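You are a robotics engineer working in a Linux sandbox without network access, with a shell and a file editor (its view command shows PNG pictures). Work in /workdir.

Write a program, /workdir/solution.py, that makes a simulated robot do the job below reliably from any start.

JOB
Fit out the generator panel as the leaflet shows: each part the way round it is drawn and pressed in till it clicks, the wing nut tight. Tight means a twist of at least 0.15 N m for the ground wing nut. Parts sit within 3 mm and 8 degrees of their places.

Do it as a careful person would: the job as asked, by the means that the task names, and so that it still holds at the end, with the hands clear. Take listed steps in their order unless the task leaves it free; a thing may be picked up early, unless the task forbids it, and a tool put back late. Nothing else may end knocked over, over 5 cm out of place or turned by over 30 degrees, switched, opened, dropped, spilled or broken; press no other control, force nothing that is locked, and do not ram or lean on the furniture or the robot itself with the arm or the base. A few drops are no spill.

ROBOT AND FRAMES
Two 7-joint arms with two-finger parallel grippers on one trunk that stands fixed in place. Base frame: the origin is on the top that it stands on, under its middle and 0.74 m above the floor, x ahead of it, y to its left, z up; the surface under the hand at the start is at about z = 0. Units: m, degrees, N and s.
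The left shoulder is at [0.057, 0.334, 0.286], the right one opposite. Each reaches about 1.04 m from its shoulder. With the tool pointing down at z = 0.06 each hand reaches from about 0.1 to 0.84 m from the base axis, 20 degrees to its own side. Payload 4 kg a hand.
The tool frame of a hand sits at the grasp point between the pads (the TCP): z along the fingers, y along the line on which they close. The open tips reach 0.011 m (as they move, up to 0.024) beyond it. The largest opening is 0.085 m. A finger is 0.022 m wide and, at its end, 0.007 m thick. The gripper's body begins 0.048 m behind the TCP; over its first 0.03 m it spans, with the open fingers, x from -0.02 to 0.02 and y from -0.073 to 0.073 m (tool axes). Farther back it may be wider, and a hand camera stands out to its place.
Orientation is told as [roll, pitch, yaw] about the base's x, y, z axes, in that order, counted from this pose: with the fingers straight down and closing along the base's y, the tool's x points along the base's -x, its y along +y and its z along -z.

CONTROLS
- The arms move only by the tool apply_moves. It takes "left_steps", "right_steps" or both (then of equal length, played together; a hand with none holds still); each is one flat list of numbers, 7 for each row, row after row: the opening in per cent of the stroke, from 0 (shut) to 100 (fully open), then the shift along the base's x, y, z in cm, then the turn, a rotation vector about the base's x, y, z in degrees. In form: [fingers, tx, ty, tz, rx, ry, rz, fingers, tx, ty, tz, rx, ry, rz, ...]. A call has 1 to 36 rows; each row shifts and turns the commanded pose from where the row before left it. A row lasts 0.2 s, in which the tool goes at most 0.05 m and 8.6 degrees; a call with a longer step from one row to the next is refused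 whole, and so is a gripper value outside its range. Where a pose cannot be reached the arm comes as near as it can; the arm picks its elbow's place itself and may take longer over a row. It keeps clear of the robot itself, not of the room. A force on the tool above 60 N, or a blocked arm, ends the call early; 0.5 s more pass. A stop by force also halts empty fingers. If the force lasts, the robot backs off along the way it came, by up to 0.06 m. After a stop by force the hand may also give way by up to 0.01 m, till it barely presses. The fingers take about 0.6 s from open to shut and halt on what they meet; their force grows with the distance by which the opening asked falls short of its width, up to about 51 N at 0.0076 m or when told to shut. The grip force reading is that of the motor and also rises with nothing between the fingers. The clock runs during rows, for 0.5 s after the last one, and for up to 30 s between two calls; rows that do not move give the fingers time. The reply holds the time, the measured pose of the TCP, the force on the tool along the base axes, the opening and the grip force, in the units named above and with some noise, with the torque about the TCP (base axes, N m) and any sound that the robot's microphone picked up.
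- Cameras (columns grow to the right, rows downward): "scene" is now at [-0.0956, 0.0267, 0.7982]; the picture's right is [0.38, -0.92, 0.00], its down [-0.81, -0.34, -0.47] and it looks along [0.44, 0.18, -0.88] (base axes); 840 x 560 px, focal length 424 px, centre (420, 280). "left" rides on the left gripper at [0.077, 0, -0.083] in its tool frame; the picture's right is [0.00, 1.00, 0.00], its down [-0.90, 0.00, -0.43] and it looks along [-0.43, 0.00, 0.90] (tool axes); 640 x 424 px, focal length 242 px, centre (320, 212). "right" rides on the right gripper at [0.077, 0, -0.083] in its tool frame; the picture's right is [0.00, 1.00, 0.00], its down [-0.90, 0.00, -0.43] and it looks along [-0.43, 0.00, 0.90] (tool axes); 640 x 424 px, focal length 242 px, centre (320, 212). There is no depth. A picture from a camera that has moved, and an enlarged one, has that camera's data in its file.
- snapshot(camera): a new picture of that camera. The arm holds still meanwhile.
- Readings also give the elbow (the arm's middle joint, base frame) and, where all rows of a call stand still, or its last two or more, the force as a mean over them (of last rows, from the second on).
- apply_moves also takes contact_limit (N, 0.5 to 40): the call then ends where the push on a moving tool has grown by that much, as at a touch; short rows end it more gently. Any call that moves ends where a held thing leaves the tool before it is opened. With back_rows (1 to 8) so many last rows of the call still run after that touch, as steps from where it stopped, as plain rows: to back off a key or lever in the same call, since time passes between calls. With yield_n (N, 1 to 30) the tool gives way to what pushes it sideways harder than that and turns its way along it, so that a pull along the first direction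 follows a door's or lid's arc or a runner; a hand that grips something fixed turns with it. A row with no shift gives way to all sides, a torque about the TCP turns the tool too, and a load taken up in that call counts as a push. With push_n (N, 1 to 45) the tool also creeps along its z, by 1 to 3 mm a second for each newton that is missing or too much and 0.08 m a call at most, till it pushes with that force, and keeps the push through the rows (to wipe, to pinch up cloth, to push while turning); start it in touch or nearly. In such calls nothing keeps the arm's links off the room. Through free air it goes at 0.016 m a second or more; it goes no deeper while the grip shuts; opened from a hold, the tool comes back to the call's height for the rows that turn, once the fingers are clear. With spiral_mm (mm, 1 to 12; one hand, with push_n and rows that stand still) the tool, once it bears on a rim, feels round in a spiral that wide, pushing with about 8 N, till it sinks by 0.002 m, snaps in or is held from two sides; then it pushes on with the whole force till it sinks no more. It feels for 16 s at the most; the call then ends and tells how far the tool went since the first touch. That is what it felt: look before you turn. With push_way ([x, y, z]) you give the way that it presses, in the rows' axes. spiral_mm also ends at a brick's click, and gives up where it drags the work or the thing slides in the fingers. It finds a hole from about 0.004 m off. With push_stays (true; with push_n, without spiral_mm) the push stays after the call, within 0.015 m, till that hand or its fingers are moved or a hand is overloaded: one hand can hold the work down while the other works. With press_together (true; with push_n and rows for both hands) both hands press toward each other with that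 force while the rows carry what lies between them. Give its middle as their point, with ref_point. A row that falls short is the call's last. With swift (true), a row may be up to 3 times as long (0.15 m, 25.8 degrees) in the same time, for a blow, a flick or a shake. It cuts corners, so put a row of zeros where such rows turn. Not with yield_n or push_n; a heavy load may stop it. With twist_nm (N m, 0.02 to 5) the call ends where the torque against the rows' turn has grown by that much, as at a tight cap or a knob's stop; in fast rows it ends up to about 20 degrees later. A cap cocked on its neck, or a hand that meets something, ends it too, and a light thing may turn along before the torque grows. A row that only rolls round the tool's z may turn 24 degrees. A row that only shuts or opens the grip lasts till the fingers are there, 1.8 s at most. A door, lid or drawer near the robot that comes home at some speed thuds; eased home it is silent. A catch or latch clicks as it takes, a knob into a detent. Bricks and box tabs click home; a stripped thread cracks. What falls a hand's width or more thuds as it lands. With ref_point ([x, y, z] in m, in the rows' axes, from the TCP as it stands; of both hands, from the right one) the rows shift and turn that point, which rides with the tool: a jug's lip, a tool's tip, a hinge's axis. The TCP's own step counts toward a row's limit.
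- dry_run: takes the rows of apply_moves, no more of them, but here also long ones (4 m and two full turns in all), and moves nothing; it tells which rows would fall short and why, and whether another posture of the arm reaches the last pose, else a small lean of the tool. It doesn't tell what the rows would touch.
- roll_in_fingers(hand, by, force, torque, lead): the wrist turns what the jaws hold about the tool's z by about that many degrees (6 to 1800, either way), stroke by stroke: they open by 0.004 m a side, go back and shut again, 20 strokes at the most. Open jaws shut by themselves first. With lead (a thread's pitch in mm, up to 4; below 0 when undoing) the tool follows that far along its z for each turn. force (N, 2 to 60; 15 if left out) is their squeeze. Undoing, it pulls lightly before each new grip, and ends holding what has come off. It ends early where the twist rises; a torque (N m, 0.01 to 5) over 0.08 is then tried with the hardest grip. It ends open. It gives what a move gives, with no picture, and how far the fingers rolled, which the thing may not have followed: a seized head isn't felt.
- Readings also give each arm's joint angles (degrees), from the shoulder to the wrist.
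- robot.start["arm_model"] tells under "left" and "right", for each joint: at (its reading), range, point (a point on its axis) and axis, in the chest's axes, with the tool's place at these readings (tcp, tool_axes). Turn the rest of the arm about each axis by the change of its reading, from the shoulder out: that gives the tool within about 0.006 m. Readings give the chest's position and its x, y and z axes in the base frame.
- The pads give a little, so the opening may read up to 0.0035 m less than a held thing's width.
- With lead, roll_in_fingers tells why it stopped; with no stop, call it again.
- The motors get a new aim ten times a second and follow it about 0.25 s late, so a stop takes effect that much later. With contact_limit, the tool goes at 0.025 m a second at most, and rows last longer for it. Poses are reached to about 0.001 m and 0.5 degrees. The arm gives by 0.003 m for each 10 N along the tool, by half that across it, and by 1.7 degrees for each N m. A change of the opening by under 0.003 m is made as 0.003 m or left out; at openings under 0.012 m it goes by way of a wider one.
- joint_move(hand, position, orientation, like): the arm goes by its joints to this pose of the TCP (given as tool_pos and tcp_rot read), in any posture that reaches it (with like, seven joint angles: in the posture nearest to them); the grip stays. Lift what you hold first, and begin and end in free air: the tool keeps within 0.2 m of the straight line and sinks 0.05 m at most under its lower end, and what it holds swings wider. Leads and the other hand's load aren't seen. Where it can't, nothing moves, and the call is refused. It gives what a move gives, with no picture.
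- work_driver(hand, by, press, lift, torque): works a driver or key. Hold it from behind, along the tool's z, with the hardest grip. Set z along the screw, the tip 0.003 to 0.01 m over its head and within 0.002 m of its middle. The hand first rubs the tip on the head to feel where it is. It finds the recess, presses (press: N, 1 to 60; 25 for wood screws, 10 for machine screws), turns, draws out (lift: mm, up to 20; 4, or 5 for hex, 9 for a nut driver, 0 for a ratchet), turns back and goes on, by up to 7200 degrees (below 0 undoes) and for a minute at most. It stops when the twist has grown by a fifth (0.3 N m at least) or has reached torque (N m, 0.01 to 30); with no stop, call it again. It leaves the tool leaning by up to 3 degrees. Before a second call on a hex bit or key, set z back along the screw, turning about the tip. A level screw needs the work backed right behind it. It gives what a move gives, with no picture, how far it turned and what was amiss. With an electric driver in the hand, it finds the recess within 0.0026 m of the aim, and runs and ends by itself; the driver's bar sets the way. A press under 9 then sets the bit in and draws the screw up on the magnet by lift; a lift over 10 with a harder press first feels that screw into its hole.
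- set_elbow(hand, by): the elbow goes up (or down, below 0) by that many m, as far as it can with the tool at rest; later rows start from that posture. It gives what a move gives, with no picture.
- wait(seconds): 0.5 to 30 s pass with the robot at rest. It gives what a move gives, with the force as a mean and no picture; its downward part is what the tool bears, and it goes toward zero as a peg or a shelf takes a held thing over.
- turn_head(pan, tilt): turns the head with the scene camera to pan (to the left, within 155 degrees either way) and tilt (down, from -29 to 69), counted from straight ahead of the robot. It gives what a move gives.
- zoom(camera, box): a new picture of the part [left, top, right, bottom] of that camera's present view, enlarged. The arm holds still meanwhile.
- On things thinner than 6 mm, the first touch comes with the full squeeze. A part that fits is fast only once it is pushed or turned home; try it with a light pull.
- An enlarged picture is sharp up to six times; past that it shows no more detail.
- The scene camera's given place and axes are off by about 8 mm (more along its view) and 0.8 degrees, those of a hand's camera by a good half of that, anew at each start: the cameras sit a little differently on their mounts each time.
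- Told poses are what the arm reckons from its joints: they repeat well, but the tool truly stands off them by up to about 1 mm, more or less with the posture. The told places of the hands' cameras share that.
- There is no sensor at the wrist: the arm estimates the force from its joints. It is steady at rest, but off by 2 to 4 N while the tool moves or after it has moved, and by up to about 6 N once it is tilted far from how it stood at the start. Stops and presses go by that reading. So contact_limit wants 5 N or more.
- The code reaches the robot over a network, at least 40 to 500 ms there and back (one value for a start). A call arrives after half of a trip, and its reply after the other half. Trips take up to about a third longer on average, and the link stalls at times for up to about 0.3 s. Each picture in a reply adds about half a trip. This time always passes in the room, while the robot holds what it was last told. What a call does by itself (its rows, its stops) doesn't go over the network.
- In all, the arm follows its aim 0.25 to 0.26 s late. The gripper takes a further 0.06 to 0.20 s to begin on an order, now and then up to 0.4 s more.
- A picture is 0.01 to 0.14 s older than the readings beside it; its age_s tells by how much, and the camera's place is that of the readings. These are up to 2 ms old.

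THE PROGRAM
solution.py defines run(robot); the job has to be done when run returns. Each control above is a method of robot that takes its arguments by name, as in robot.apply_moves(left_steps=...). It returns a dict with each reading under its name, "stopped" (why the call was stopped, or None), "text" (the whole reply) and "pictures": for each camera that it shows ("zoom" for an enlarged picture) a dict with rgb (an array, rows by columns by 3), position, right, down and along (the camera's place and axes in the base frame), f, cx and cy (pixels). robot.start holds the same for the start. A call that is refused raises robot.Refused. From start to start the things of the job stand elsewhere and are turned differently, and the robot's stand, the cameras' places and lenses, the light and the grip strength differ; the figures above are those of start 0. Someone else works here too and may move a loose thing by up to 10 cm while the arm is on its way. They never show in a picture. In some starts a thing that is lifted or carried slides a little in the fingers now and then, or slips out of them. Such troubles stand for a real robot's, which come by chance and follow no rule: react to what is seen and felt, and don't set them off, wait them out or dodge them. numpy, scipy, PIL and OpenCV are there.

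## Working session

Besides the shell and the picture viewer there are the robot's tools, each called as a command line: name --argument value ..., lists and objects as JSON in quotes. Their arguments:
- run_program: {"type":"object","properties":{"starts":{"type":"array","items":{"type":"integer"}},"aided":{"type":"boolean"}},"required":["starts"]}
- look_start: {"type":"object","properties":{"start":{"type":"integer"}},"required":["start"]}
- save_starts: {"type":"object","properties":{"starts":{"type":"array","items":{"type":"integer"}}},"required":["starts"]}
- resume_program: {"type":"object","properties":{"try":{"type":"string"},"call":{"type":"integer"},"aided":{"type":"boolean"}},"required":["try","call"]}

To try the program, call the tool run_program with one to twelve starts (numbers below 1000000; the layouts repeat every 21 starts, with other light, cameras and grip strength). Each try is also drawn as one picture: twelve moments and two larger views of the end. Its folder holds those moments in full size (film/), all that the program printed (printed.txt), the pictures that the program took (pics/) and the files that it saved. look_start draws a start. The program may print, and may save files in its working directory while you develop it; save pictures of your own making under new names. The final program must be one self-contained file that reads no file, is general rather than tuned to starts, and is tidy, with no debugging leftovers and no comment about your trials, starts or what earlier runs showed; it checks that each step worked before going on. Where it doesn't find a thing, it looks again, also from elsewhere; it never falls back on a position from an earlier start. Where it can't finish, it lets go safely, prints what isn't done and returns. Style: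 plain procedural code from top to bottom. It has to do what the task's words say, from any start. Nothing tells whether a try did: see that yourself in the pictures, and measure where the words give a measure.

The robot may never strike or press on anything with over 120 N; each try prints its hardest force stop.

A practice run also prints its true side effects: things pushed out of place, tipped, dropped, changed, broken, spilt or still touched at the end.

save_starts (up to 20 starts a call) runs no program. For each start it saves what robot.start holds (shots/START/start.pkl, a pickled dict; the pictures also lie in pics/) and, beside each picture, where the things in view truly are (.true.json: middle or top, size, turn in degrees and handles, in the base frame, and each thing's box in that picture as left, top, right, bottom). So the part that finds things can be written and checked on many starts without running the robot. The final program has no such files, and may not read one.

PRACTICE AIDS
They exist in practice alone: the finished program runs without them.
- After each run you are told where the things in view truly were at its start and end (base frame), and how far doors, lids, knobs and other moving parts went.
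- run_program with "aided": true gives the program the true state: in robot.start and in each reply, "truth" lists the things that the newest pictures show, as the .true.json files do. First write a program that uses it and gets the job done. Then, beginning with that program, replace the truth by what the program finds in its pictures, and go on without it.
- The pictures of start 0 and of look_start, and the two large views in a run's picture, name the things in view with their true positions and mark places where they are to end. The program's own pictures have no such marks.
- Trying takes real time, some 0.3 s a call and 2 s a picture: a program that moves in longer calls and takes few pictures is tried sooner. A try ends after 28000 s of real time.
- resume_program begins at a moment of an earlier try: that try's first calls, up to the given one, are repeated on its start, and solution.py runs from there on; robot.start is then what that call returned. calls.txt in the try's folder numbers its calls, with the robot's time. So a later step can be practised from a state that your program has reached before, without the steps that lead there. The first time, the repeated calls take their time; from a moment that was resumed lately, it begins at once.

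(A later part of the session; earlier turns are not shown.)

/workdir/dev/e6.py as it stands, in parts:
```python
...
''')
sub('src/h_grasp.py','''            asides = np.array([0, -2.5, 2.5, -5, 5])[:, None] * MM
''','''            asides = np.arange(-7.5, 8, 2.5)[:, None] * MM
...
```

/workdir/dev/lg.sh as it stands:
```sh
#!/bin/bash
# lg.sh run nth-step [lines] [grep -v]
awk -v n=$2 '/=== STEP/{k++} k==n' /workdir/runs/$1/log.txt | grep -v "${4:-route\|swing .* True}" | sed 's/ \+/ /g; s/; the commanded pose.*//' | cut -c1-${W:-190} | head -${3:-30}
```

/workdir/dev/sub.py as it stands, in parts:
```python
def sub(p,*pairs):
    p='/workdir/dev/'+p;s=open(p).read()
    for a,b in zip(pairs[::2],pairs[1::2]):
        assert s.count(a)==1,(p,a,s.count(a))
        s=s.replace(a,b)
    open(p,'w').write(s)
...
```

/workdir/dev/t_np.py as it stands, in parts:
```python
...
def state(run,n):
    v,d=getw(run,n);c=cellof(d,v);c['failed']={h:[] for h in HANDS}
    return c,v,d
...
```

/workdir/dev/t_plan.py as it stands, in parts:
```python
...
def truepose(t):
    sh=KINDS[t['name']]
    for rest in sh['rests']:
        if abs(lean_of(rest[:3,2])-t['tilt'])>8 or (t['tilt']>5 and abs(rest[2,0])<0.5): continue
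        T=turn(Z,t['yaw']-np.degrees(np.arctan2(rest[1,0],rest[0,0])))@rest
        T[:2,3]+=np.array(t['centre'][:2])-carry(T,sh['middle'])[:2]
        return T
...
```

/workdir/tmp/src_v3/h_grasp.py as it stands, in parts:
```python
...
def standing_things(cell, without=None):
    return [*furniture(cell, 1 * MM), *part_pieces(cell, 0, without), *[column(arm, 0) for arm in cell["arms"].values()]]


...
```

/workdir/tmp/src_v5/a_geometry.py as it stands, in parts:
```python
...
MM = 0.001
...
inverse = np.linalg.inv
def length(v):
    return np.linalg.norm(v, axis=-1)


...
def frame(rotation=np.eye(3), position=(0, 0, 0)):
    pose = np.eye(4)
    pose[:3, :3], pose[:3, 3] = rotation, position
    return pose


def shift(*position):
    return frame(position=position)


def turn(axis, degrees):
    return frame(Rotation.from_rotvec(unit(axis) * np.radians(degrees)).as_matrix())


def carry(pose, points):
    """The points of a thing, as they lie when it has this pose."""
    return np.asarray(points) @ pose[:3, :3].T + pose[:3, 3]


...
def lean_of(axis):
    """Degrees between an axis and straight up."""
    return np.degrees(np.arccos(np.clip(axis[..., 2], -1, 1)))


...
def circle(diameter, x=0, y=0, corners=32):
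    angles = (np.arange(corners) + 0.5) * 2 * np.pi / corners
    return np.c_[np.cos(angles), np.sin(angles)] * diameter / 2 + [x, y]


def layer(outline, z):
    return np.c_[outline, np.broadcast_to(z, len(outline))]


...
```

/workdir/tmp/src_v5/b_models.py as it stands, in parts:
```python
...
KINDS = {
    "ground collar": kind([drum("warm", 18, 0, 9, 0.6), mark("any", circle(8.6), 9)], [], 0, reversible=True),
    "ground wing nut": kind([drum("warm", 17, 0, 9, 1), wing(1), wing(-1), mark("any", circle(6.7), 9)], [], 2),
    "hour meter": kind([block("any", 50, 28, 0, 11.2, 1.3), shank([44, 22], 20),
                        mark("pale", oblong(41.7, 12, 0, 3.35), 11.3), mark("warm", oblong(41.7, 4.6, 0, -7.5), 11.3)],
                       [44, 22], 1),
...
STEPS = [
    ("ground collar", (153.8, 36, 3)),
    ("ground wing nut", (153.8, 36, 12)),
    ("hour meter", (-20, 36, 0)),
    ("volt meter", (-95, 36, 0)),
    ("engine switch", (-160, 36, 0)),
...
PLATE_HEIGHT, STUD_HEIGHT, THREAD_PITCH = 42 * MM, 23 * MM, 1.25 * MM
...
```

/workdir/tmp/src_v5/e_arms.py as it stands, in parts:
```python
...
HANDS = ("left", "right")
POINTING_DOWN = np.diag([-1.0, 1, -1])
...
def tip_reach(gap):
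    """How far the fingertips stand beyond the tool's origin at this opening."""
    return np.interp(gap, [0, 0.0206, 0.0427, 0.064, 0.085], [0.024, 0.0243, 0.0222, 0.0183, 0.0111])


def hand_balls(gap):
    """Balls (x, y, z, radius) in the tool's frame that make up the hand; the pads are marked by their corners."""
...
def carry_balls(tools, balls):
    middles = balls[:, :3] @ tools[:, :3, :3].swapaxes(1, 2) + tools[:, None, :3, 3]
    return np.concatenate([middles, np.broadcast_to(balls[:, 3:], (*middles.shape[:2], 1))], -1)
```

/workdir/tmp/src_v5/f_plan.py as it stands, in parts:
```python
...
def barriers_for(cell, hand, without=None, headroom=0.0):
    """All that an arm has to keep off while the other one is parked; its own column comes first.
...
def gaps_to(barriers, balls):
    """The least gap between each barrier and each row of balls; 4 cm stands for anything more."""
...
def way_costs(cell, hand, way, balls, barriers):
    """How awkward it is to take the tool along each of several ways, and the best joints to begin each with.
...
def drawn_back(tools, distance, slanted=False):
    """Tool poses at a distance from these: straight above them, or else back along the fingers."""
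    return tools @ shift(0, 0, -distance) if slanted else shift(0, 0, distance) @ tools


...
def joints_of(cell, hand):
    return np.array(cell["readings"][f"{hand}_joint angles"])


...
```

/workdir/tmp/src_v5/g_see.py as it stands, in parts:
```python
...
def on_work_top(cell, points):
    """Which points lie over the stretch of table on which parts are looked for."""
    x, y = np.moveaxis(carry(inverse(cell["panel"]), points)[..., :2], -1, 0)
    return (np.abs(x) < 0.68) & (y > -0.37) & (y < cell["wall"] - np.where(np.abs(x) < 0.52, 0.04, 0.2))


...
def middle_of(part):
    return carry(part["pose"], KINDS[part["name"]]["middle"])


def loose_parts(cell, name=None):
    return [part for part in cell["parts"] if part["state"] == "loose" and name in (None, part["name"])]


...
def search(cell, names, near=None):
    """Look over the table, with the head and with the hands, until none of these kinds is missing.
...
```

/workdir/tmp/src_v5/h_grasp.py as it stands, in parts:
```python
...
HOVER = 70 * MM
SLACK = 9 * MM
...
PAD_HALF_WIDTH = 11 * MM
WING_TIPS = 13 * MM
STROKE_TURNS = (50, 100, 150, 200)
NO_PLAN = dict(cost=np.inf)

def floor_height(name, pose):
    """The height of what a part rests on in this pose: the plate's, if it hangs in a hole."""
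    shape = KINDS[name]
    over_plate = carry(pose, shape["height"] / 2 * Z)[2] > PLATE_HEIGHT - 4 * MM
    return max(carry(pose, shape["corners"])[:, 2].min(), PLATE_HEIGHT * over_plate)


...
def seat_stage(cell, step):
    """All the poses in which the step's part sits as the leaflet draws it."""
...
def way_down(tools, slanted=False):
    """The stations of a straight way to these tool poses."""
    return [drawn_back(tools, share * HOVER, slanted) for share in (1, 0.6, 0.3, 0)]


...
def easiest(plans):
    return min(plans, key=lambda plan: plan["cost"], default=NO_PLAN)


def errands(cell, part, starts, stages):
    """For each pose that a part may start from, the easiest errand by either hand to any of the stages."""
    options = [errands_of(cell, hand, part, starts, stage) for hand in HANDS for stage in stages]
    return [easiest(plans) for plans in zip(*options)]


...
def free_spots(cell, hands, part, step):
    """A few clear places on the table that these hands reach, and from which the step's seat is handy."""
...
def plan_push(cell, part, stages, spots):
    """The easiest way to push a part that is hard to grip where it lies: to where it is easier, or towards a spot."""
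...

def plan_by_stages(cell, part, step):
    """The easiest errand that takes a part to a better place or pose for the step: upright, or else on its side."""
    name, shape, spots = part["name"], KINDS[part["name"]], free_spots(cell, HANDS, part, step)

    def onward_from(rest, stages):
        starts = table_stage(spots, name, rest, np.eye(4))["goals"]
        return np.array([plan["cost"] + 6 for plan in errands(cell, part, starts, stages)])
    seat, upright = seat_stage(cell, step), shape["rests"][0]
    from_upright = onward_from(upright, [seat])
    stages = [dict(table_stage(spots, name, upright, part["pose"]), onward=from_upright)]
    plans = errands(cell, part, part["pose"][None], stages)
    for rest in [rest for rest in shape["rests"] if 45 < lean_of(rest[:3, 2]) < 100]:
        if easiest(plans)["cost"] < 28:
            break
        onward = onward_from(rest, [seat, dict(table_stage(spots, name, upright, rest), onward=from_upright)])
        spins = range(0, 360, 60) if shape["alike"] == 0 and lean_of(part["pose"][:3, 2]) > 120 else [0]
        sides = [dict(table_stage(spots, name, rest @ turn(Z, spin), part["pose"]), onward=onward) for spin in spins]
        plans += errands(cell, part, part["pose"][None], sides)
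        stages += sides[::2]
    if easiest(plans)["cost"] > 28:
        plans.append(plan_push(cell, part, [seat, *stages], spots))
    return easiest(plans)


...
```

```bash
cd /workdir/dev; W=210 ./lg.sh 024_start36 11 120
```

```text
[ 812.6] === STEP ('reset breaker', (89, -36, 0)) call 366
[ 812.6] plan right cost 29.2 direct push [-0.021 -0.077 0. ] pitch 60
[ 822.0] recognise w068 [141. 330. 11.] reset breaker at [141.1 330.3 10.6] yaw -60.3 lean 80 | true reset breaker d [ 0.1 -0.7 -0.4] yaw 120.0 tilt 79 met 0.60
[ 822.0] plan right cost 28.2 direct push [-0.021 -0.077 0. ] pitch 60
[ 841.0] push_along reset breaker at [121.4 252.6 10.6] yaw -60.3 lean 80 | true reset breaker d [ 8.4 -36.4 -0.4] yaw 62.0 tilt 79
[ 841.0] plan right cost 15.6 direct False pitch 36
[ 851.3] recognise w070 [121. 253. 11.] None
[ 851.3] recognise w071 [115. 279. 12.] reset breaker at [112.2 288.8 10.6] yaw -117.5 lean 80 | true reset breaker d [-0.8 -0.2 -0.4] yaw 62.0 tilt 79 met 0.61
[ 851.3] review None
[ 851.3] plan right cost 96.6 direct push [0.025 0.025 0. ] pitch 46
[ 868.9] recognise w073 [112. 289. 11.] reset breaker at [112.6 289.6 10.3] yaw -118.3 lean 80 | true reset breaker d [-0.4 0.6 -0.7] yaw 62.0 tilt 79 met 0.52
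[ 868.9] plan right cost 95.5 direct push [0.025 0.025 0. ] pitch 46
[ 885.5] push_along reset breaker at [138.2 314.2 10.3] yaw -118.3 lean 80 | true reset breaker d [15.2 6.2 -0.7] yaw 65.0 tilt 79
[ 885.5] plan right cost 36.3 direct push [-0.021 -0.077 0. ] pitch 71
[ 902.6] recognise w075 [138. 314. 10.] None
[ 902.6] recognise w076 [131. 299. 12.] None
[ 902.6] review None
[ 902.6] recognise w078 [131. 299. 12.] None
[ 902.6] fallen? w079 [131. 299. 12.] 4 reset breaker at [123. 307.9 11.1] yaw -115.3 lean 79 | true reset breaker d [-0. -0.1 0.1] yaw 65.0 tilt 79 met 0.59
[ 924.8] hunt w080 1 FOUND reset breaker at [122.7 306.9 10. ] yaw -114.1 lean 77 | true reset breaker d [-0.3 -1.1 -1. ] yaw 65.0 tilt 79 met 0.67
[ 924.8] search True []
[ 924.8] plan left cost 100.6 direct push [0.025 0.025 0. ] pitch 67
[ 937.9] review reset breaker at [122.3 307.9 10.9] yaw -115.0 lean 79 | true reset breaker d [-0.7 -0.1 -0.1] yaw 65.0 tilt 79 met 0.75
[ 937.9] plan left cost 99.7 direct push [0.025 0.025 0. ] pitch 69
[ 953.6] push_along reset breaker at [147.4 333. 10.9] yaw -115.0 lean 79 | true reset breaker d [ 9.4 -1. -0.1] yaw 66.0 tilt 79
[ 953.6] plan left cost 34.9 direct push [-0.021 -0.077 0. ] pitch 69
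[ 960.4] recognise w085 [147. 327. 12.] reset breaker at [137.5 333.4 10.8] yaw -113.8 lean 80 | true reset breaker d [-0.5 -0.6 -0.2] yaw 66.0 tilt 79 met 0.73
[ 960.4] review None
[ 960.4] plan left cost 37.3 direct push [ 0.021 -0.077 0. ] pitch 117
[ 984.5] recognise w087 [137. 333. 11.] reset breaker at [138. 332.7 10.5] yaw -113.4 lean 80 | true reset breaker d [-0. -1.3 -0.5] yaw 66.0 tilt 79 met 0.76
[ 984.5] plan right cost 42.2 direct push [-0.021 -0.077 0. ] pitch 68
[1008.5] recognise w089 [138. 333. 11.] reset breaker at [138.5 333.6 10.6] yaw -113.8 lean 80 | true reset breaker d [ 0.5 -0.4 -0.4] yaw 66.0 tilt 79 met 0.69
[1008.5] plan left cost 36.1 direct push [ 0.021 -0.077 0. ] pitch 117
[1040.4] ! apply_moves stopped in row 10 (left hand): the force on the tool changed by as much as was asked
[1043.2] push_along reset breaker at [143.7 311.7 10.6] yaw -113.8 lean 80 | true reset breaker d [ 3.7 -12.3 -0.4] yaw 63.0 tilt 79
[1043.2] plan right cost 33.2 direct push [ 0.009 -0.034 0. ] pitch 88
[1065.0] recognise w091 [144. 312. 11.] None
[1065.0] recognise w092 [155. 319. 12.] None
[1065.0] review None
[1065.0] recognise w094 [155. 319. 12.] None
[1065.0] fallen? w095 [155. 319. 12.] 3 reset breaker at [139.8 322.8 10. ] yaw -117.4 lean 77 | true reset breaker d [-0.2 -1.2 -1. ] yaw 63.0 tilt 79 met 0.63
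[1082.2] hunt w096 1 FOUND reset breaker at [140. 322.7 10.9] yaw -117.8 lean 79 | true reset breaker d [-0. -1.3 -0.1] yaw 63.0 tilt 79 met 0.75
[1082.2] search True []
[1082.2] plan right cost 40.8 direct push [-0.021 -0.077 0. ] pitch 73
[1096.8] review reset breaker at [140.2 323.4 10.7] yaw -117.6 lean 78 | true reset breaker d [ 0.2 -0.6 -0.3] yaw 63.0 tilt 79 met 0.56
[1096.8] plan right cost 40.6 direct push [-0.021 -0.077 0. ] pitch 73
[1115.6] push_along reset breaker at [120.1 245.1 10.7] yaw -117.6 lean 78 | true reset breaker d [ 15.1 -23.9 -0.3] yaw 30.0 tilt 79
[1115.6] plan right cost 18.2 direct False pitch 48
[1126.6] recognise w101 [103. 255. 12.] reset breaker at [105.5 268.6 10.4] yaw -149.7 lean 80 | true reset breaker d [ 0.5 -0.4 -0.6] yaw 30.0 tilt 79 met 0.66
[1126.6] review None
[1126.6] plan right cost 27.1 direct push [-0.025 -0.025 0. ] pitch 85
[1143.9] recognise w103 [106. 269. 10.] reset breaker at [105.2 268.3 10.2] yaw -149.7 lean 80 | true reset breaker d [ 0.2 -0.7 -0.8] yaw 30.0 tilt 79 met 0.60
[1143.9] plan right cost 26.0 direct push [-0.025 -0.025 0. ] pitch 85
[1161.3] push_along reset breaker at [ 80.1 243.7 10.2] yaw -149.7 lean 80 | true reset breaker d [ 2.1 -7.3 -0.8] yaw 25.0 tilt 79
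[1161.3] plan left cost 12.9 direct True pitch 24
[1170.3] swing left False [ 158. 49. 33. 132. -3. 57. -151.] dq 301.0
[1170.3] plan left cost 20.9 direct True pitch 24
[1177.3] swing left False [ 158. 49. 33. 132. -3. 57. -151.] dq 301.0
[1177.3] plan left cost 28.9 direct True pitch 24
[1184.3] swing left False [ 158. 49. 33. 132. -3. 57. -151.] dq 301.0
[1184.3] plan right cost 30.5 direct push [-0.034 0.009 0. ] pitch 85
[1196.8] recognise w105 [ 80. 244. 10.] reset breaker at [ 78.7 250.6 10.2] yaw -154.5 lean 80 | true reset breaker d [ 0.7 -0.4 -0.8] yaw 25.0 tilt 79 met 0.51
[1196.8] plan right cost 30.0 direct push [-0.034 -0.009 0. ] pitch 87
[1212.8] recognise w107 [ 79. 251. 10.] reset breaker at [ 78.5 251.1 10.1] yaw -155.4 lean 80 | true reset breaker d [ 0.5 0.1 -0.9] yaw 25.0 tilt 79 met 0.62
[1212.8] plan right cost 29.6 direct push [-0.034 -0.009 0. ] pitch 87
[1230.7] push_along reset breaker at [ 44.4 242.3 10.1] yaw -155.4 lean 80 | true reset breaker d [-3.6 -4.7 -0.9] yaw 13.0 tilt 79
[1230.7] plan right cost 16.1 direct True pitch 24
[1233.3] swing right False [ 89. 76. -63. 88. -77. -112. 34.] dq 157.0
[1233.3] plan left cost 18.1 direct False pitch 36
[1266.2] recognise w109 [ 44. 242. 10.] reset breaker at [ 48.3 246.4 10.4] yaw -166.9 lean 80 | true reset breaker d [ 0.3 -0.6 -0.6] yaw 13.0 tilt 79 met 0.71
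[1266.2] plan left cost 28.4 direct push [-0.077 -0.021 0. ] pitch 101
[1283.8] recognise w111 [ 48. 246. 10.] reset breaker at [ 47.6 245.9 10.4] yaw -166.8 lean 80 | true reset breaker d [-0.4 -1.1 -0.6] yaw 13.0 tilt 79 met 0.74
[1283.8] plan left cost 24.0 direct True pitch 24
[1308.7] recognise w113 [ 48. 246. 10.] reset breaker at [ 48. 246.4 10.7] yaw -166.4 lean 80 | true reset breaker d [ 0. -0.6 -0.3] yaw 13.0 tilt 79 met 0.87
[1308.7] plan left cost 27.9 direct push [-0.077 -0.021 0. ] pitch 101
[1344.2] ! apply_moves stopped in row 17 (left hand): the force on the tool changed by as much as was asked
[1347.0] push_along reset breaker at [ -3.2 234.3 10.7] yaw -166.4 lean 80 | true reset breaker d [-12.2 -12.7 -0.3] yaw -21.0 tilt 79
[1347.0] plan left cost 14.1 direct True pitch 24
[1364.3] recognise w115 [ -3. 234. 11.] reset breaker at [ 9. 246.6 10.7] yaw 159.3 lean 80 | true reset breaker d [ 0. -0.4 -0.3] yaw -21.0 tilt 79 met 0.81
[1364.3] STEP FAILED reset breaker
```

View /workdir/shots/36/pics/000_scene.png

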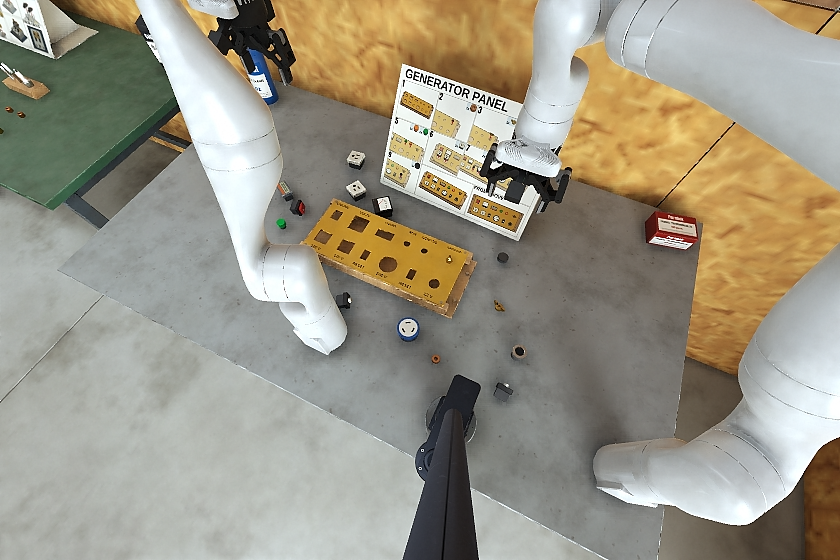

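```bash
cd /workdir/dev; cat src/e_arms.py | sed -n 1,115p; cat debug.py; cat wv.py t_col.py | head -60; grep -l push_along ../runs/0{1[5-9],2*}*/log.txt | while read f; do echo $f; grep -B3 push_along $f | grep -E 'recognise|hunt|push_along' | cut -c1-150 | head -4; done
```

```text
# ---------------------------------------------------------------- the arms and the room that they need

HANDS = ("left", "right")
POINTING_DOWN = np.diag([-1.0, 1, -1])
UPPER_ARM, FOREARM, WRIST_TO_TOOL = 0.4208, 0.3144, 0.3095
JOINT_SIGNS = {"left": np.array([-1, 1, 1, 1, 1, 1, 1]), "right": np.array([1, 1, -1, 1, -1, 1, -1])}
SWIVELS = np.radians(np.arange(-84, 85, 12))
WIDEST = 85 * MM
CAMERA_MOUNT = frame(Rotation.from_matrix(np.c_[Y, [-0.9026, 0, -0.4305], [-0.4305, 0, 0.9026]]).as_matrix(),
                     [0.077, 0, -0.083])
MAST = [drum("any", 94, 0, 80, 1), solid("any", *[layer(oblong(200, 56, -22), z) for z in (75, 110)]),
        solid("any", layer(circle(36, corners=8), 100), layer(circle(90, -140, corners=8), 720)),
        solid("any", *[layer(circle(240, -150, corners=8), z) for z in (700, 900)])]


def arm_of(start, hand):
    """One arm's joint axes in the base frame, as they stand at the start's readings."""
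    told = start["arm_model"][hand]
    chest = np.array(start["chest position"])
    points = np.array(told["point"]) + chest
    limits = np.array(told["range"], float)
    limits[4] = -120, 120  # so that the wrist is never turned right over
    return dict(at=np.array(told["at"]), limits=limits, points=points, axes=unit(told["axis"]),
                shoulder=np.array([*points[0, :2], points[1, 2]]), signs=JOINT_SIGNS[hand],
                tool=frame(Rotation.from_matrix(np.transpose(told["tool_axes"])).as_matrix(), told["tcp"] + chest))


def forward(arm, joints):
    """The tool's poses for rows of joint angles, with the places and axes of the joints."""
    pose = np.tile(np.eye(4), (len(joints), 1, 1))
    places, axes = [], []
    for point, axis, angles in zip(arm["points"], arm["axes"], np.radians(joints - arm["at"]).T):
        places.append(pose[:, :3, :3] @ point + pose[:, :3, 3])
        axes.append(pose[:, :3, :3] @ axis)
        link = np.tile(np.eye(4), (len(joints), 1, 1))
        link[:, :3, :3] = Rotation.from_rotvec(angles[:, None] * axis).as_matrix()
        link[:, :3, 3] = point - link[:, :3, :3] @ point
        pose = pose @ link
    return pose @ arm["tool"], np.stack(places, 1), np.stack(axes, 1)


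def ball_joint(rotations):
    return np.stack([np.arctan2(rotations[..., 1, 2], rotations[..., 0, 2]), np.arccos(np.clip(rotations[..., 2, 2], -1, 1)),
                     np.arctan2(rotations[..., 2, 1], -rotations[..., 2, 0])], -1)


def postures(arm, tools):
    """For each tool pose, joint angles for every swivel of the elbow and either bend of the wrist.

    The arm is taken to have a ball joint at its shoulder and its wrist.  Returns the angles, the
    elbows' places and how many degrees each posture has to spare (below zero where it can't be had)."""
    wrists = tools[:, None, :3, 3] - WRIST_TO_TOOL * tools[:, None, :3, 2]
    span = length(wrists - arm["shoulder"])[..., None]
    line = (wrists - arm["shoulder"]) / span
    along = np.minimum((UPPER_ARM ** 2 - FOREARM ** 2 + span ** 2) / (2 * span), UPPER_ARM - 1e-4)
    up = unit(Z - line * line[..., 2:])
    aside = np.cos(SWIVELS)[:, None] * up + np.sin(SWIVELS)[:, None] * np.cross(line, up)
    elbows = arm["shoulder"] + along * line + np.sqrt(UPPER_ARM ** 2 - along ** 2) * aside
    upper, lower = unit(elbows - arm["shoulder"]), unit(wrists - elbows)
    hinge = unit(np.cross(upper, lower))
    upper_axes, lower_axes = (np.stack([np.cross(hinge, link), hinge, link], -1) for link in (upper, lower))
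    bend = np.arccos(np.clip((upper * lower).sum(-1, keepdims=True), -1, 1))
    wrist = ball_joint(lower_axes.swapaxes(-1, -2) @ tools[:, None, :3, :3] * [-1, -1, 1])
    joints = np.concatenate([np.concatenate([ball_joint(upper_axes), bend, way], -1)
                             for way in (wrist, wrist * [1, -1, 1] + [np.pi, 0, np.pi])], 1)
    joints = (np.degrees(joints) * arm["signs"] + 180) % 360 - 180
    spare = np.minimum(joints - arm["limits"][:, 0], arm["limits"][:, 1] - joints) - [8, 0, 8, 0, 8, 0, 8]
    spare = np.minimum(spare.min(-1), np.minimum(joints[..., 3] - 16, np.abs(joints[..., 5]) - 6))
    return joints, np.tile(elbows, (1, 2, 1)), np.where(span[..., 0] < UPPER_ARM + FOREARM, spare, -1)


def exact_joints(arm, tool, joints):
    """The joint angles nearest to the given ones that put the real arm's tool at this pose."""
    for _ in range(4):
        (reached,), (places,), (axes,) = forward(arm, joints[None])
        slopes = np.hstack([np.cross(axes, reached[:3, 3] - places), axes]).T
        miss = np.r_[tool[:3, 3] - reached[:3, 3], np.radians(rotation_between(reached, tool))]
        joints = joints + np.degrees(slopes.T @ np.linalg.solve(slopes @ slopes.T + 1e-5 * np.eye(6), miss))
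    return joints


def tip_reach(gap):
    """How far the fingertips stand beyond the tool's origin at this opening."""
    return np.interp(gap, [0, 0.0206, 0.0427, 0.064, 0.085], [0.024, 0.0243, 0.0222, 0.0183, 0.0111])


def hand_balls(gap):
    """Balls (x, y, z, radius) in the tool's frame that make up the hand; the pads are marked by their corners."""
    inner, tip = gap / 2 / MM, tip_reach(gap) / MM
    knuckle = np.array([57 + inner / 6, -63 - inner / 2])
    ankle = np.array([inner + 24, tip - 52])
    balls = [[0, y, -68, 23] for y in (-20, 20)] + [[0, 0, z, 44] for z in (-105, -135, -170, -205, -240, -275)]
    balls += [[83, 0, -98, 22], [62, 0, -154, 22], [-42, 0, -100, 24], [0, 0, -310, 58]]
    for side in (1, -1):
        balls += [[x * 11, side * (inner + out), tip - back, 0] for x in (-1, 0, 1) for out, back in ((0, 0), (7, 0), (7, 14))]
        balls += [[x * 8, side * (inner + 14), tip - back, 0] for x in (-1, 1) for back in (7, 18, 30)]
        balls += [[x * 7, side * y, z, 12] for x in (-1, 1)
                  for y, z in ((inner + 11, tip - 43), ankle, (ankle + knuckle) / 2, knuckle)]
        balls += [[62, side * 28, -154, 22]]
    return np.array(balls) * MM


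def link_balls(shoulder, elbows, wrists):
    """Balls along the upper arm and the forearm."""
    shares = np.linspace(0.25, 1, 6)[:, None]
    elbows, wrists = elbows[..., None, :], wrists[..., None, :]
    middles = np.concatenate([shoulder + shares * (elbows - shoulder), elbows + (shares - 0.1) * (wrists - elbows)], -2)
    return np.concatenate([middles, np.full_like(middles[..., :1], 0.06)], -1)


def carry_balls(tools, balls):
    middles = balls[:, :3] @ tools[:, :3, :3].swapaxes(1, 2) + tools[:, None, :3, 3]
    return np.concatenate([middles, np.broadcast_to(balls[:, 3:], (*middles.shape[:2], 1))], -1)


# ======== dev-only wrapper
import pickle as _pk, time as _tm, traceback as _tb
np.set_printoptions(precision=3,suppress=True,linewidth=200)
_C={'n':0,'t0':_tm.time()}
def _say(*a): print('[%6.1f]'%_C['cell']['readings']['clock'],*a,file=open('log.txt','a'),flush=True)
def _wrap(name,after=None,before=None):
    f=globals()[name]
    def g(*a,**k):
        if a and isinstance(a[0],dict) and 'robot' in a[0]: _C['cell']=a[0]
        if before: before(*a,**k)
        t=_tm.process_time();r=f(*a,**k);_C[name]=_C.get(name,0)+_tm.process_time()-t
        try: after and after(r,*a,**k)
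        except Exception as e: print('debug error',name,repr(e))
        return r
    globals()[name]=g
def _state(cell): return {k:({a:b for a,b in v.items() if a not in('pictures','arm_model')} if k=='readings' else {c:dict(w,image=np.zeros(w['image'].shape[:2]+(0,))) for c,w in v.items()} if k=='wide' else v) for k,v in cell.items() if k!='robot'}
def _look(v,cell,camera,points=None):
    _C['n']+=1
    p=cell['readings']['pictures'];p=p.get('zoom') if points is not None else p[camera]
    _pk.dump(dict(view={k:x for k,x in v.items() if k!='image'},jpg=cv2.imencode('.png',np.asarray(p['rgb']))[1],camera=camera,points=points,cell=_state(cell)),open('w%03d.pkl'%_C['n'],'wb'))
def _yaw(T): return round(float(np.degrees(np.arctan2(T[1,0],T[0,0]))),1)
def _desc(name,T):
    m=carry(T,KINDS[name]['middle']);s='%s at %s yaw %s lean %.0f'%(name,(m*1000).round(1),_yaw(T),lean_of(T[:3,2]))
    tr=[t for t in _C['cell']['readings'].get('truth',[]) or [] if isinstance(t,dict) and 'centre' in t]
    if tr:
        t=min(tr,key=lambda t:length(np.array(t['centre'])-m));s+=' | true %s d %s yaw %s tilt %s'%(t['name'],((m-t['centre'])*1000).round(1),t['yaw'],t['tilt'])
    return s
def _ask(r,cell,control,**k):
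    _C['calls']=_C.get('calls',0)+1
    if r.get('stopped') or r.get('heard'): _say('   !',control,str(r.get('stopped'))[:130],r.get('heard'))
_wrap('look',_look);_wrap('ask',_ask)
_wrap('find_work',lambda r,cell:_say('find_work',r,cell['panel'][:3,3],_yaw(cell['panel']),cell.get('wall')))
_wrap('sight_plate',lambda r,cell,camera,view=None:_say('sight w%03d'%_C['n'],camera,r,(cell['panel'][:2,3]*1000).round(1),_yaw(cell['panel']),(cell['errors'][camera]*1000).round(1)))
_wrap('recognise',lambda r,view,place,*a,**k:_say('recognise w%03d'%_C['n'],(place*1000).round(),'%s met %.2f'%(_desc(r['name'],r['pose']),r['met']) if r else None))
_wrap('swing',lambda r,cell,hand,goal:_say('   swing',hand,r,goal.round(),'dq',np.abs(joints_of(cell,hand)-goal).max().round()))
_wrap('find_route',lambda r,*a:(r is None or len(r)>1) and _say('   route',None if r is None else len(r)))
_wrap('search',lambda r,cell,names,near=None:_say('search',r,missing_names(cell)))
_wrap('way_costs');_wrap('fit')
def _rel(T,U):
    D=inverse(U)@T;return '%s %s'%((D[:3,3]*1000).round(1),Rotation.from_matrix(D[:3,:3]).as_rotvec(degrees=True).round(1))
def _f(cell,hand): return 'F %s gap %.1f'%(np.round(cell['readings'][hand+'_contact_force'],1),gap_of(cell,hand)*1000)
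_wrap('do_step',lambda r,cell,step:_say('STEP DONE' if r else 'STEP FAILED',step[0]),lambda cell,step:_say('=== STEP',step,'call',_C.get('calls')))
_wrap('plan_step',lambda r,cell,step,*a:_say('plan',None if r is None else '%s cost %.1f direct %s pitch %.0f'%(r['hand'],r['cost'],'push %s'%r['push'] if 'push' in r else r['stage']['last'],lean_of(-r['grasp'][:3,2]))))
_wrap('pick_up',lambda r,cell,plan:_say('pick_up',r,_f(cell,plan['hand']),'width %.1f'%(plan['width']*1000)))
_wrap('measure_in_hand',lambda r,cell,part,view:_say('in hand w%03d'%_C['n'],r,_rel(part['in_hand'],inverse(part['grasp'])),_desc(part['name'],part['pose'])))
_wrap('aim',lambda r,cell,part,goal:_say('aim',_rel(r,goal)))
_wrap('press',lambda r,cell,hand,force,rows,**k:_say('   press',force,k,'z %.1f'%(r[2,3]*1000),(r[:2,3]*1000).round(1),_f(cell,hand),cell['heard']))
_wrap('set_in',lambda r,cell,part,step,seat:_say('set_in',r,_rel(held_pose(cell,part),seat)))
_wrap('press_with_fingertips',lambda r,cell,part,b:_say('fingertips',b,cell['heard']))
_wrap('push_along',lambda r,cell,plan:_say('push_along',_desc(plan['part']['name'],plan['part']['pose'])))
_wrap('sits_right',lambda r,cell,part:_say('sits_right w%03d'%_C['n'],r,_desc(part['name'],part['pose'])))
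_wrap('comes_tight',lambda r,cell,hand,u:_say('   comes_tight',r,'unloaded %.2f last %.2f'%(u,twist_of(cell,hand)),_f(cell,hand)))
_wrap('tighten',lambda r,cell,part,seat:_say('tighten',r))
_wrap('set_down',lambda r,cell,part,goals:_say('set_down',part['state'],_desc(part['name'],part['pose'])))
_wrap('put_aside',lambda r,*a:_say('put_aside'))
_wrap('forget',lambda r,cell,part:None)
_wrap('bring',lambda r,*a:r is None and _say('bring FAILED'))
_wrap('recognise_fallen',lambda r,view,place,*a:r and _say('fallen? w%03d'%_C['n'],(place*1000).round(),len(r),*['%s met %.2f'%(_desc(p['name'],p['pose']),p['met']) for p in sorted(r,key=lambda p:-p['worth'])[:1]]))
_wrap('hunt',lambda r,cell,camera,name,places:places and _say('hunt w%03d'%_C['n'],len(places),*['FOUND %s met %.2f'%(_desc(name,p['pose']),p['met']) for p in loose_parts(cell,name) if p['fallen']]))
_wrap('review',lambda r,cell,hand,e:(r is None or r['fallen']) and _say('review',r and '%s met %.2f'%(_desc(r['name'],r['pose']),r['met'])))
_wrap('take',lambda r,plan,threaded:threaded and _say('THREADED'))
#MORE
_run=run
def run(robot):
    for n in ('joint_move','apply_moves'):
        def h(f=getattr(robot,n),n=n,**k):
            try: return f(**k)
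            except robot.Refused as e: _say('   REFUSED',n,e);raise
        try: setattr(robot,n,h)
        except Exception as e: print('nowrap',e)
    try: _run(robot)
    except Exception: _tb.print_exc(file=__import__('sys').stdout)
    _say('END real %.0f'%(_tm.time()-_C['t0']),{k:round(v) for k,v in _C.items() if isinstance(v,float) and k!='t0'})
# helpers for the saved views
from common import *
load(globals())
def getw(run,n):
    d=pickle.load(open(f'/workdir/runs/{run}/w{n:03d}.pkl','rb'))
    v=dict(d['view']);rgb=cv2.imdecode(d['jpg'],1);v['rgb']=rgb;v['image']=cv2.GaussianBlur(rgb.astype(np.float32),(0,0),0.7)
    return v,d
if __name__=='__main__':
    ims=[];labs=[]
    for a in sys.argv[3:]:
        if '_' in a: run=a;continue
        v,d=getw(run,int(a))
        ims.append(overlay(globals(),v,[(KINDS[p['name']],p['pose']) for p in d['cell']['parts'] if p['state']!='held']) if os.environ.get('OV') else np.ascontiguousarray(v['rgb'][:,:,::-1]));labs.append(run[-9:]+' '+a+' '+d['camera'])
    mont(ims,int(sys.argv[1]),int(sys.argv[2]),'/workdir/tmp/m.png',labs)
# colour features of the true part in every examine view
from wv import *
import re
def cellof(d,v):
    c=d['cell'];c['wide']={k:dict(w,image=np.zeros(w['image'].shape[:2]+(3,),np.float32)) for k,w in c['wide'].items()};return c
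def truepose(t,SGN=0):
    sh=KINDS[t['name']]
    for rest in sh['rests']:
        if abs(lean_of(rest[:3,2])-t['tilt'])>8 or (t['tilt']>5 and (rest[2,0]*SGN<0.5 if SGN else rest[2,0]<0.5)): continue
        T=turn(Z,t['yaw']-np.degrees(np.arctan2(rest[1,0],rest[0,0])))@rest
        T[:2,3]+=np.array(t['centre'][:2])-carry(T,sh['middle'])[:2]
        return T
def examines(run):
    seen=set()
    for l in open(glob.glob(f'/workdir/runs/{run}/log.txt')[0] if os.path.exists(f'/workdir/runs/{run}/log.txt') else f'/workdir/runs/{run}/printed.txt'):
        m=re.search(r'recognise w(\d+) (\[.*?\]) (None)?',l)
        if not m: continue
        n=int(m[1]);v,d=getw(run,n);place=d['points'].mean(0)
        key=(d['camera'],tuple((v['told'][:3,3]*50).round()),tuple((place[:2]*40).round()))
        if key in seen: continue
        seen.add(key)
        tr=[t for t in d['cell']['readings'].get('truth') or [] if t['name'] in KINDS and t['centre'][2]<0.03]
        t=min(tr,key=lambda t:length(np.array(t['centre'])-place),default=None)
        if t is not None and length((np.array(t['centre'])-place)[:2])>0.04: t=None
        yield n,v,d,place,t,bool(m[3])
def feats(shape,pose,view,screens):
    chosen = outline_points(shape, pose, view, screens)
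    pixels, across = edge_profiles(shape, pose, view, chosen, 1)[:2]
    inward = 1.2 * MM / pixel_size(view, pose[:3, 3])
    inside = sample(view["image"], (pixels - inward * across)[None])[0] + 8
    ground = view["image"][::4, ::4].reshape(-1, 3) + 8
    greyest = np.ptp(ground, axis=1) / ground.max(1) < 0.25
    grey = np.median(ground[greyest], axis=0) if greyest.mean() > 0.1 else np.full(3, ground.mean())
    out=[]
    for index, piece in enumerate(shape["pieces"]):
        own = shape["owner"][chosen] == index
        if shape["span"][chosen][own].sum() < 25 * MM: continue
        out.append((index,piece['colour'],np.percentile(inside[own] / grey, 70 if piece["colour"] == "pale" else 50, axis=0)))
    return out
if __name__=='__main__':
    rows=[]
    for run in sys.argv[2:]:
        for n,v,d,place,t,none in examines(run):
            if t is None: continue
            cell=cellof(d,v);T=truepose(t)
            if T is None: continue
../runs/021_start15/log.txt
[ 561.3] recognise w057 [455. 425.  14.] engine switch at [455.  424.7  13.5] yaw -130.2 lean 80 | true engine switch d [ 1.   0.7 -0.5] yaw -130.0 ti
[ 578.0] push_along engine switch at [430.1 399.3  13.5] yaw -130.2 lean 80 | true engine switch d [ 2.1 -2.7 -0.5] yaw -150.0 tilt 79
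[1467.0] recognise w191 [142. 332.  10.] reset breaker at [140.5 331.6  10.6] yaw -60.3 lean 80 | true reset breaker d [-0.5  0.6 -0.4] yaw 120.0 tilt
[1484.0] push_along reset breaker at [120.6 252.6  10.6] yaw -60.3 lean 80 | true reset breaker d [ 3.6 -0.4 -0.4] yaw 131.0 tilt 79
../runs/021_start2/log.txt
[1051.0] recognise w123 [790. -77.  13.] green pilot light at [789.3 -77.1  13. ] yaw 120.1 lean 180 | true green pilot light d [ 0.3 -0.1  0. ] yaw -
[1070.5] push_along green pilot light at [ 814.2 -102.8   13. ] yaw 120.1 lean 180 | true green pilot light d [-1.8 -1.8  0. ] yaw -12.0 tilt 180
[1080.5] recognise w125 [ 814. -103.   13.] green pilot light at [ 815.9 -101.    13.3] yaw 120.1 lean 180 | true green pilot light d [-0.1 -0.   0.3]
[1100.7] push_along green pilot light at [807.3 -67.9  13.3] yaw 120.1 lean 180 | true green pilot light d [-1.7 -2.9  0.3] yaw -12.0 tilt 180
../runs/021_start3/log.txt
[ 279.3] push_along ground wing nut at [465.1  -6.1   8.2] yaw -85.1 lean 90 | true ground wing nut d [ 4.1 -0.1  0.2] yaw -124.0 tilt 90
[ 334.4] push_along ground wing nut at [451.1  28.1   8. ] yaw -124.1 lean 90 | true ground wing nut d [-6.9  9.1  0. ] yaw -166.0 tilt 90
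[ 387.6] push_along ground wing nut at [483.1  43.5   9.1] yaw -166.8 lean 90 | true ground wing nut d [4.1 4.5 1.1] yaw -175.0 tilt 90
[ 449.8] push_along ground wing nut at [487.2   5.5   8.9] yaw -175.5 lean 90 | true ground wing nut d [ 0.2 -2.5  0.9] yaw -165.0 tilt 90
../runs/022_start10/log.txt
[ 312.5] push_along ground wing nut at [276.4 145.1  50.4] yaw 16.1 lean 89 | true ground wing nut d [2.4 2.1 0.4] yaw 35.0 tilt 90
[ 331.9] push_along ground wing nut at [239.  134.1  51.9] yaw 35.3 lean 89 | true ground wing nut d [-3.   4.1  1.9] yaw 65.0 tilt 90
[ 541.3] push_along ground wing nut at [249.8 164.5  50.7] yaw 65.7 lean 90 | true ground wing nut d [1.8 2.5 0.7] yaw 81.0 tilt 55
[2237.0] END real 2409 {'fit': 167, 'sight_plate': 2, 'find_work': 2, 'way_costs': 122, 'find_route': 15, 'ask': 5, 'swing': 16, 'look': 5, 'recognise
../runs/022_start19/log.txt
[1054.3] recognise w125 [-40.  94.  11.] reset breaker at [-39.3  94.3  10.4] yaw -173.1 lean 80 | true reset breaker d [ 0.7  0.3 -0.6] yaw 7.0 tilt 
[1073.2] push_along reset breaker at [-117.8  114.8   10.4] yaw -173.1 lean 80 | true reset breaker d [-3.8  7.8 -0.6] yaw -4.0 tilt 79
[1702.4] recognise w226 [  2. -76.  16.] accessory port at [  2.  -74.9  15.8] yaw -0.0 lean 180 | true accessory port d [ 2.   0.1 -1.2] yaw -157.0 t
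[1722.0] push_along accessory port at [ 79.7 -95.4  15.8] yaw -0.0 lean 180 | true accessory port d [ 6.7 -3.4 -1.2] yaw -176.0 tilt 180
../runs/022_start6/log.txt
[1753.8] recognise w307 [ 66. -60.  10.] reset breaker at [ 65.1 -60.1  10.8] yaw 156.6 lean 80 | true reset breaker d [-0.9  1.9 -0.2] yaw -23.0 tilt
[1775.4] push_along reset breaker at [   8.7 -116.4   10.8] yaw 156.6 lean 80 | true reset breaker d [  2.7 -15.4  -0.2] yaw -53.0 tilt 79
[2297.4] END real 2553 {'fit': 180, 'sight_plate': 3, 'find_work': 2, 'way_costs': 109, 'find_route': 10, 'ask': 6, 'swing': 12, 'look': 5, 'recognise
../runs/022_start9/log.txt
[ 913.2] recognise w228 [ 70. -39.   8.] ground wing nut at [ 71.3 -39.3   8.5] yaw 142.5 lean 90 | true ground wing nut d [ 1.3 -0.3  0.5] yaw -38.0 
[ 928.0] push_along ground wing nut at [109.1  -3.7   8.5] yaw 142.5 lean 90 | true ground wing nut d [20.1 23.3  0.5] yaw 38.0 tilt 90
[ 991.0] push_along ground wing nut at [77.9  8.8  7.7] yaw -141.9 lean 90 | true ground wing nut d [-17.1  31.8   1.7] yaw 42.0 tilt 127
[1039.2] push_along ground wing nut at [87.5 11.8  5.8] yaw -136.1 lean 127 | true ground wing nut d [-2.5 24.8 -2.2] yaw 24.0 tilt 90
../runs/023_start26/log.txt
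[ 790.6] recognise w074 [141. 172.  11.] reset breaker at [142.1 172.7  10.5] yaw -80.3 lean 80 | true reset breaker d [ 0.1 -0.3 -0.5] yaw 100.0 tilt
[ 809.8] push_along reset breaker at [ 85.7 116.5  10.5] yaw -80.3 lean 80 | true reset breaker d [-2.3  1.5 -0.5] yaw 120.0 tilt 79
[ 836.1] recognise w080 [ 88. 115.  10.] reset breaker at [ 87.7 113.9  10.4] yaw -60.0 lean 80 | true reset breaker d [-0.3 -1.1 -0.6] yaw 120.0 tilt
[ 855.4] push_along reset breaker at [ 67.7 191.5  10.4] yaw -60.0 lean 80 | true reset breaker d [14.7 32.5 -0.6] yaw 155.0 tilt 79
../runs/023_start27/log.txt
[ 787.6] recognise w070 [ 67. -63.  11.] reset breaker at [ 67.3 -62.1  10.8] yaw 156.9 lean 80 | true reset breaker d [ 1.3 -0.1 -0.2] yaw -23.0 tilt
[ 806.7] push_along reset breaker at [  11.2 -117.8   10.8] yaw 156.9 lean 80 | true reset breaker d [  5.2 -36.8  -0.2] yaw -96.0 tilt 79
[1019.9] END real 1041 {'fit': 21, 'sight_plate': 3, 'find_work': 2, 'way_costs': 32, 'find_route': 4, 'ask': 2, 'swing': 5, 'look': 1, 'recognise': 4
../runs/023_start32/log.txt
[ 254.3] recognise w045 [78.  5.  4.] ground collar at [77.9  5.7  4.3] yaw 0.0 lean 0 | true ground collar d [-1.1  1.7 -0.7] yaw 97.0 tilt 0 met 0.6
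[ 275.4] push_along ground collar at [68.5 39.9  4.3] yaw 0.0 lean 0 | true ground collar d [-3.5 21.9 -0.7] yaw 104.0 tilt 0
[ 321.2] recognise w049 [71. 17.  5.] ground collar at [70.4 17.3  4.5] yaw 0.0 lean 0 | true ground collar d [-1.6 -0.7 -0.5] yaw 104.0 tilt 0 met 0.
[ 345.1] push_along ground collar at [ 89.8 -61.3   4.5] yaw 0.0 lean 0 | true ground collar d [ 16.8 -43.3  -0.5] yaw 98.0 tilt 0
../runs/024_start36/log.txt
[ 822.0] recognise w068 [141. 330.  11.] reset breaker at [141.1 330.3  10.6] yaw -60.3 lean 80 | true reset breaker d [ 0.1 -0.7 -0.4] yaw 120.0 tilt
[ 841.0] push_along reset breaker at [121.4 252.6  10.6] yaw -60.3 lean 80 | true reset breaker d [  8.4 -36.4  -0.4] yaw 62.0 tilt 79
[ 868.9] recognise w073 [112. 289.  11.] reset breaker at [112.6 289.6  10.3] yaw -118.3 lean 80 | true reset breaker d [-0.4  0.6 -0.7] yaw 62.0 tilt
[ 885.5] push_along reset breaker at [138.2 314.2  10.3] yaw -118.3 lean 80 | true reset breaker d [15.2  6.2 -0.7] yaw 65.0 tilt 79grep: ../runs/01[5-9]*/log.txt: No such file or directory
```

```bash
cd /workdir/dev; cp -r src ../tmp/src_v6; python3 - <<'EOF'
from sub import *
sub('src/h_grasp.py','''def plan_by_stages(''','''def pinches_for(part):
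    """Ways to pinch a part across any of its widths.  Yields each width with the tool's poses for it."""
    corners, middle = carry(part["pose"], KINDS[part["name"]]["corners"]), middle_of(part)
    floor = floor_height(part["name"], part["pose"])
    for heading in range(0, 180, 15):
        closing = turn(Z, heading)[:3, 1]
        reaches = (corners - middle) @ closing
        width, centre = np.ptp(reaches), middle + closing * (reaches.max() + reaches.min()) / 2
        tools = np.array([shift(*centre) @ turn(Z, heading + half) @ turn(X, roll) @ frame(POINTING_DOWN) @ turn(Y, pitch)
                          @ shift(0, 0, 8 * MM - tip_reach(width)) for half in (0, 180) for pitch in range(-60, 61, 15)
                          for roll in (0, -15, 15)])
        tools[:, 2, 3] += floor + 2 * MM - carry_balls(tools, hand_balls(width))[..., 2].min(1)
        lowest = [carry_balls(tools, balls)[..., 2].min(1) for balls in np.split(hand_balls(width)[12:], 2)]
        yield width, tools[np.max(lowest, axis=0) < floor + 0.7 * (corners[:, 2].max() - floor)]


def plan_shunt(cell, part, stages, spots):
    """The easiest way to pinch a part that is hard to grip where it lies, and to move it a little, just off the table:
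    to where it is easier to grip, or else towards a spot."""
    corners, middle = carry(part["pose"], KINDS[part["name"]]["corners"]), middle_of(part)
    moves = np.vstack([layer(circle(2 * distance, corners=12), 0) for distance in (0.04, 0.08, 0.13)])
    swept = corners + SHUNT_LIFT * Z + np.linspace(0, 1, 9)[:, None, None, None] * moves[:, None]
    room = gaps_to(standing_things(cell, part), np.concatenate([swept, 0 * swept[..., :1]], -1))
    clear = (room >= np.minimum(room[:, :1], 4 * MM)).all((0, 1)) & on_work_top(cell, middle + moves)
    if floor_height(part["name"], part["pose"]) >= PLATE_HEIGHT:
        clear &= (np.abs(carry(inverse(cell["panel"]), middle + moves))[:, :2] < [0.17, 0.06]).all(1)
    if not clear.any():
        return NO_PLAN
    moves = moves[clear]
    onward = errands(cell, part, np.array([shift(*move) @ part["pose"] for move in moves]), stages)
    astray = length(np.array(spots)[:, None] - middle - moves).min(0)
    onward = np.minimum([plan["cost"] + 8 for plan in onward], 70 + 80 * astray) + 20 * astray
    plans = []
    for hand, (width, tools), slanted in itertools.product(HANDS, pinches_for(part), (False, True)):
        balls, barriers = hand_balls(width + SLACK), barriers_for(cell, hand, part)
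        tools = tools[np.isfinite(way_costs(cell, hand, way_down(tools, slanted), balls, barriers)[0])] if len(tools) else tools
        if len(tools):
            which, move = (index.ravel() for index in np.indices((len(tools), len(moves))))
            shifts = np.array([[shift(*share * move) for move in moves] for share in (0.25, 0.5, 0.75, 1)])[:, move]
            way = [*way_down(tools[which], slanted), *shifts @ tools[which], drawn_back(shifts[-1] @ tools[which], HOVER, slanted)]
            costs, joints = way_costs(cell, hand, way, balls, barriers)
            costs += onward[move] + lean_of(-tools[which, :3, 2]) / 20 + 100 * width + 2 * slanted
            costs += length(joints - joints_of(cell, hand)) / 120
            best = costs.argmin()
            plans.append(dict(cost=costs[best], hand=hand, part=part, width=width, joints=joints[best], slanted=slanted,
                              grasp=inverse(part["pose"]) @ tools[which[best]], move=moves[move[best]]))
    return easiest(plans)


def plan_by_stages(''','''WING_TIPS = 13 * MM
''','''WING_TIPS = 13 * MM
SHUNT_LIFT = 5 * MM
''')
EOF
cat > t_shunt.py <<'EOF'
from t_np import *
import re
def cases():
    for f in sorted(glob.glob('/workdir/runs/02*/log.txt')):
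        run=f.split('/')[-2];w=None;step=None;done=None
        for l in open(f):
            m=re.search(r' w(\d\d\d)',l)
            if m: w=int(m[1])
            m=re.search(r"=== STEP \('(.*?)', \((.*?)\)\)",l)
            if m: step=[s for s in STEPS if s[0]==m[1] and str(tuple(s[1]))[1:-1]==m[2]][0]
            if 'push_along' in l and 'END' not in l:
                m=re.search(r'at \[(.*?)\]',l)
                yield run,w,step,np.array(m[1].split(),float)/1000
if __name__=='__main__':
  for run,w,step,at in cases():
    if len(sys.argv)>1 and not any(a in run for a in sys.argv[1:]): continue
    try: cell,v,d=state(run,w+1)
    except Exception as e: continue
    cell,v,d=state(run,w)
    ps=loose_parts(cell,step[0])
    tr=[t for t in d['cell']['readings'].get('truth') or [] if t['name']==step[0] and length(np.array(t['centre'])-at)<0.13]
    ps=[p for p in ps if length(middle_of(p)-at)<0.13]
    if not ps:
        from t_col import truepose
        T=tr and truepose(tr[0])
        if T is None or not len(T): print(run,w,'no part');continue
        ps=[dict(name=step[0],pose=T,state='loose',fallen=False)];cell['parts'].append(ps[0])
    part=ps[0];spots=free_spots(cell,HANDS,part,step);st=[seat_stage(cell,step)]
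    t=time.time();a=plan_push(cell,part,st,spots) if 'plan_push' in globals() else NO_PLAN;t1=time.time();b=plan_shunt(cell,part,st,spots);t2=time.time()
    def s(p,k): return 'NONE' if np.isinf(p['cost']) else '%s %.1f %s lean %.0f w %.0f sl %d'%(p['hand'],p['cost'],(p[k][:2]*1000).round(),lean_of(-(part['pose']@p['grasp'])[:3,2]),p['width']*1000,p['slanted'])
    print(run,w,step[0][-10:],(middle_of(part)*1000).round(),'| push',s(a,'push'),'%.0fs'%(t1-t),'| shunt',s(b,'move'),'%.0fs'%(t2-t1),flush=True)
EOF
timeout 570 python3 t_shunt.py 024 023
```

```text
023_start26 74 no part
023_start26 80 no part
023_start27 70 no part
023_start32 45 und collar [79.  4.  5.] | push left 20.4 [-21. -77.] lean 40 w 0 sl 0 3s | shunt left 21.0 [  34. -126.] lean 30 w 18 sl 1 2s
023_start32 49 und collar [72. 18.  5.] | push right 21.2 [ 21. -77.] lean 40 w 0 sl 0 3s | shunt right 22.8 [  34. -126.] lean 30 w 18 sl 1 2s
023_start32 53 und collar [ 73. -18.   5.] | push left 23.4 [-21.  77.] lean 40 w 0 sl 0 4s | shunt left 20.8 [ 92. -92.] lean 45 w 18 sl 1 2s
024_start36 68 no part
024_start36 73 no part
024_start36 80 no part
024_start36 89 no part
024_start36 96 no part
024_start36 103 no part
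024_start36 107 no part
024_start36 113 no part
```

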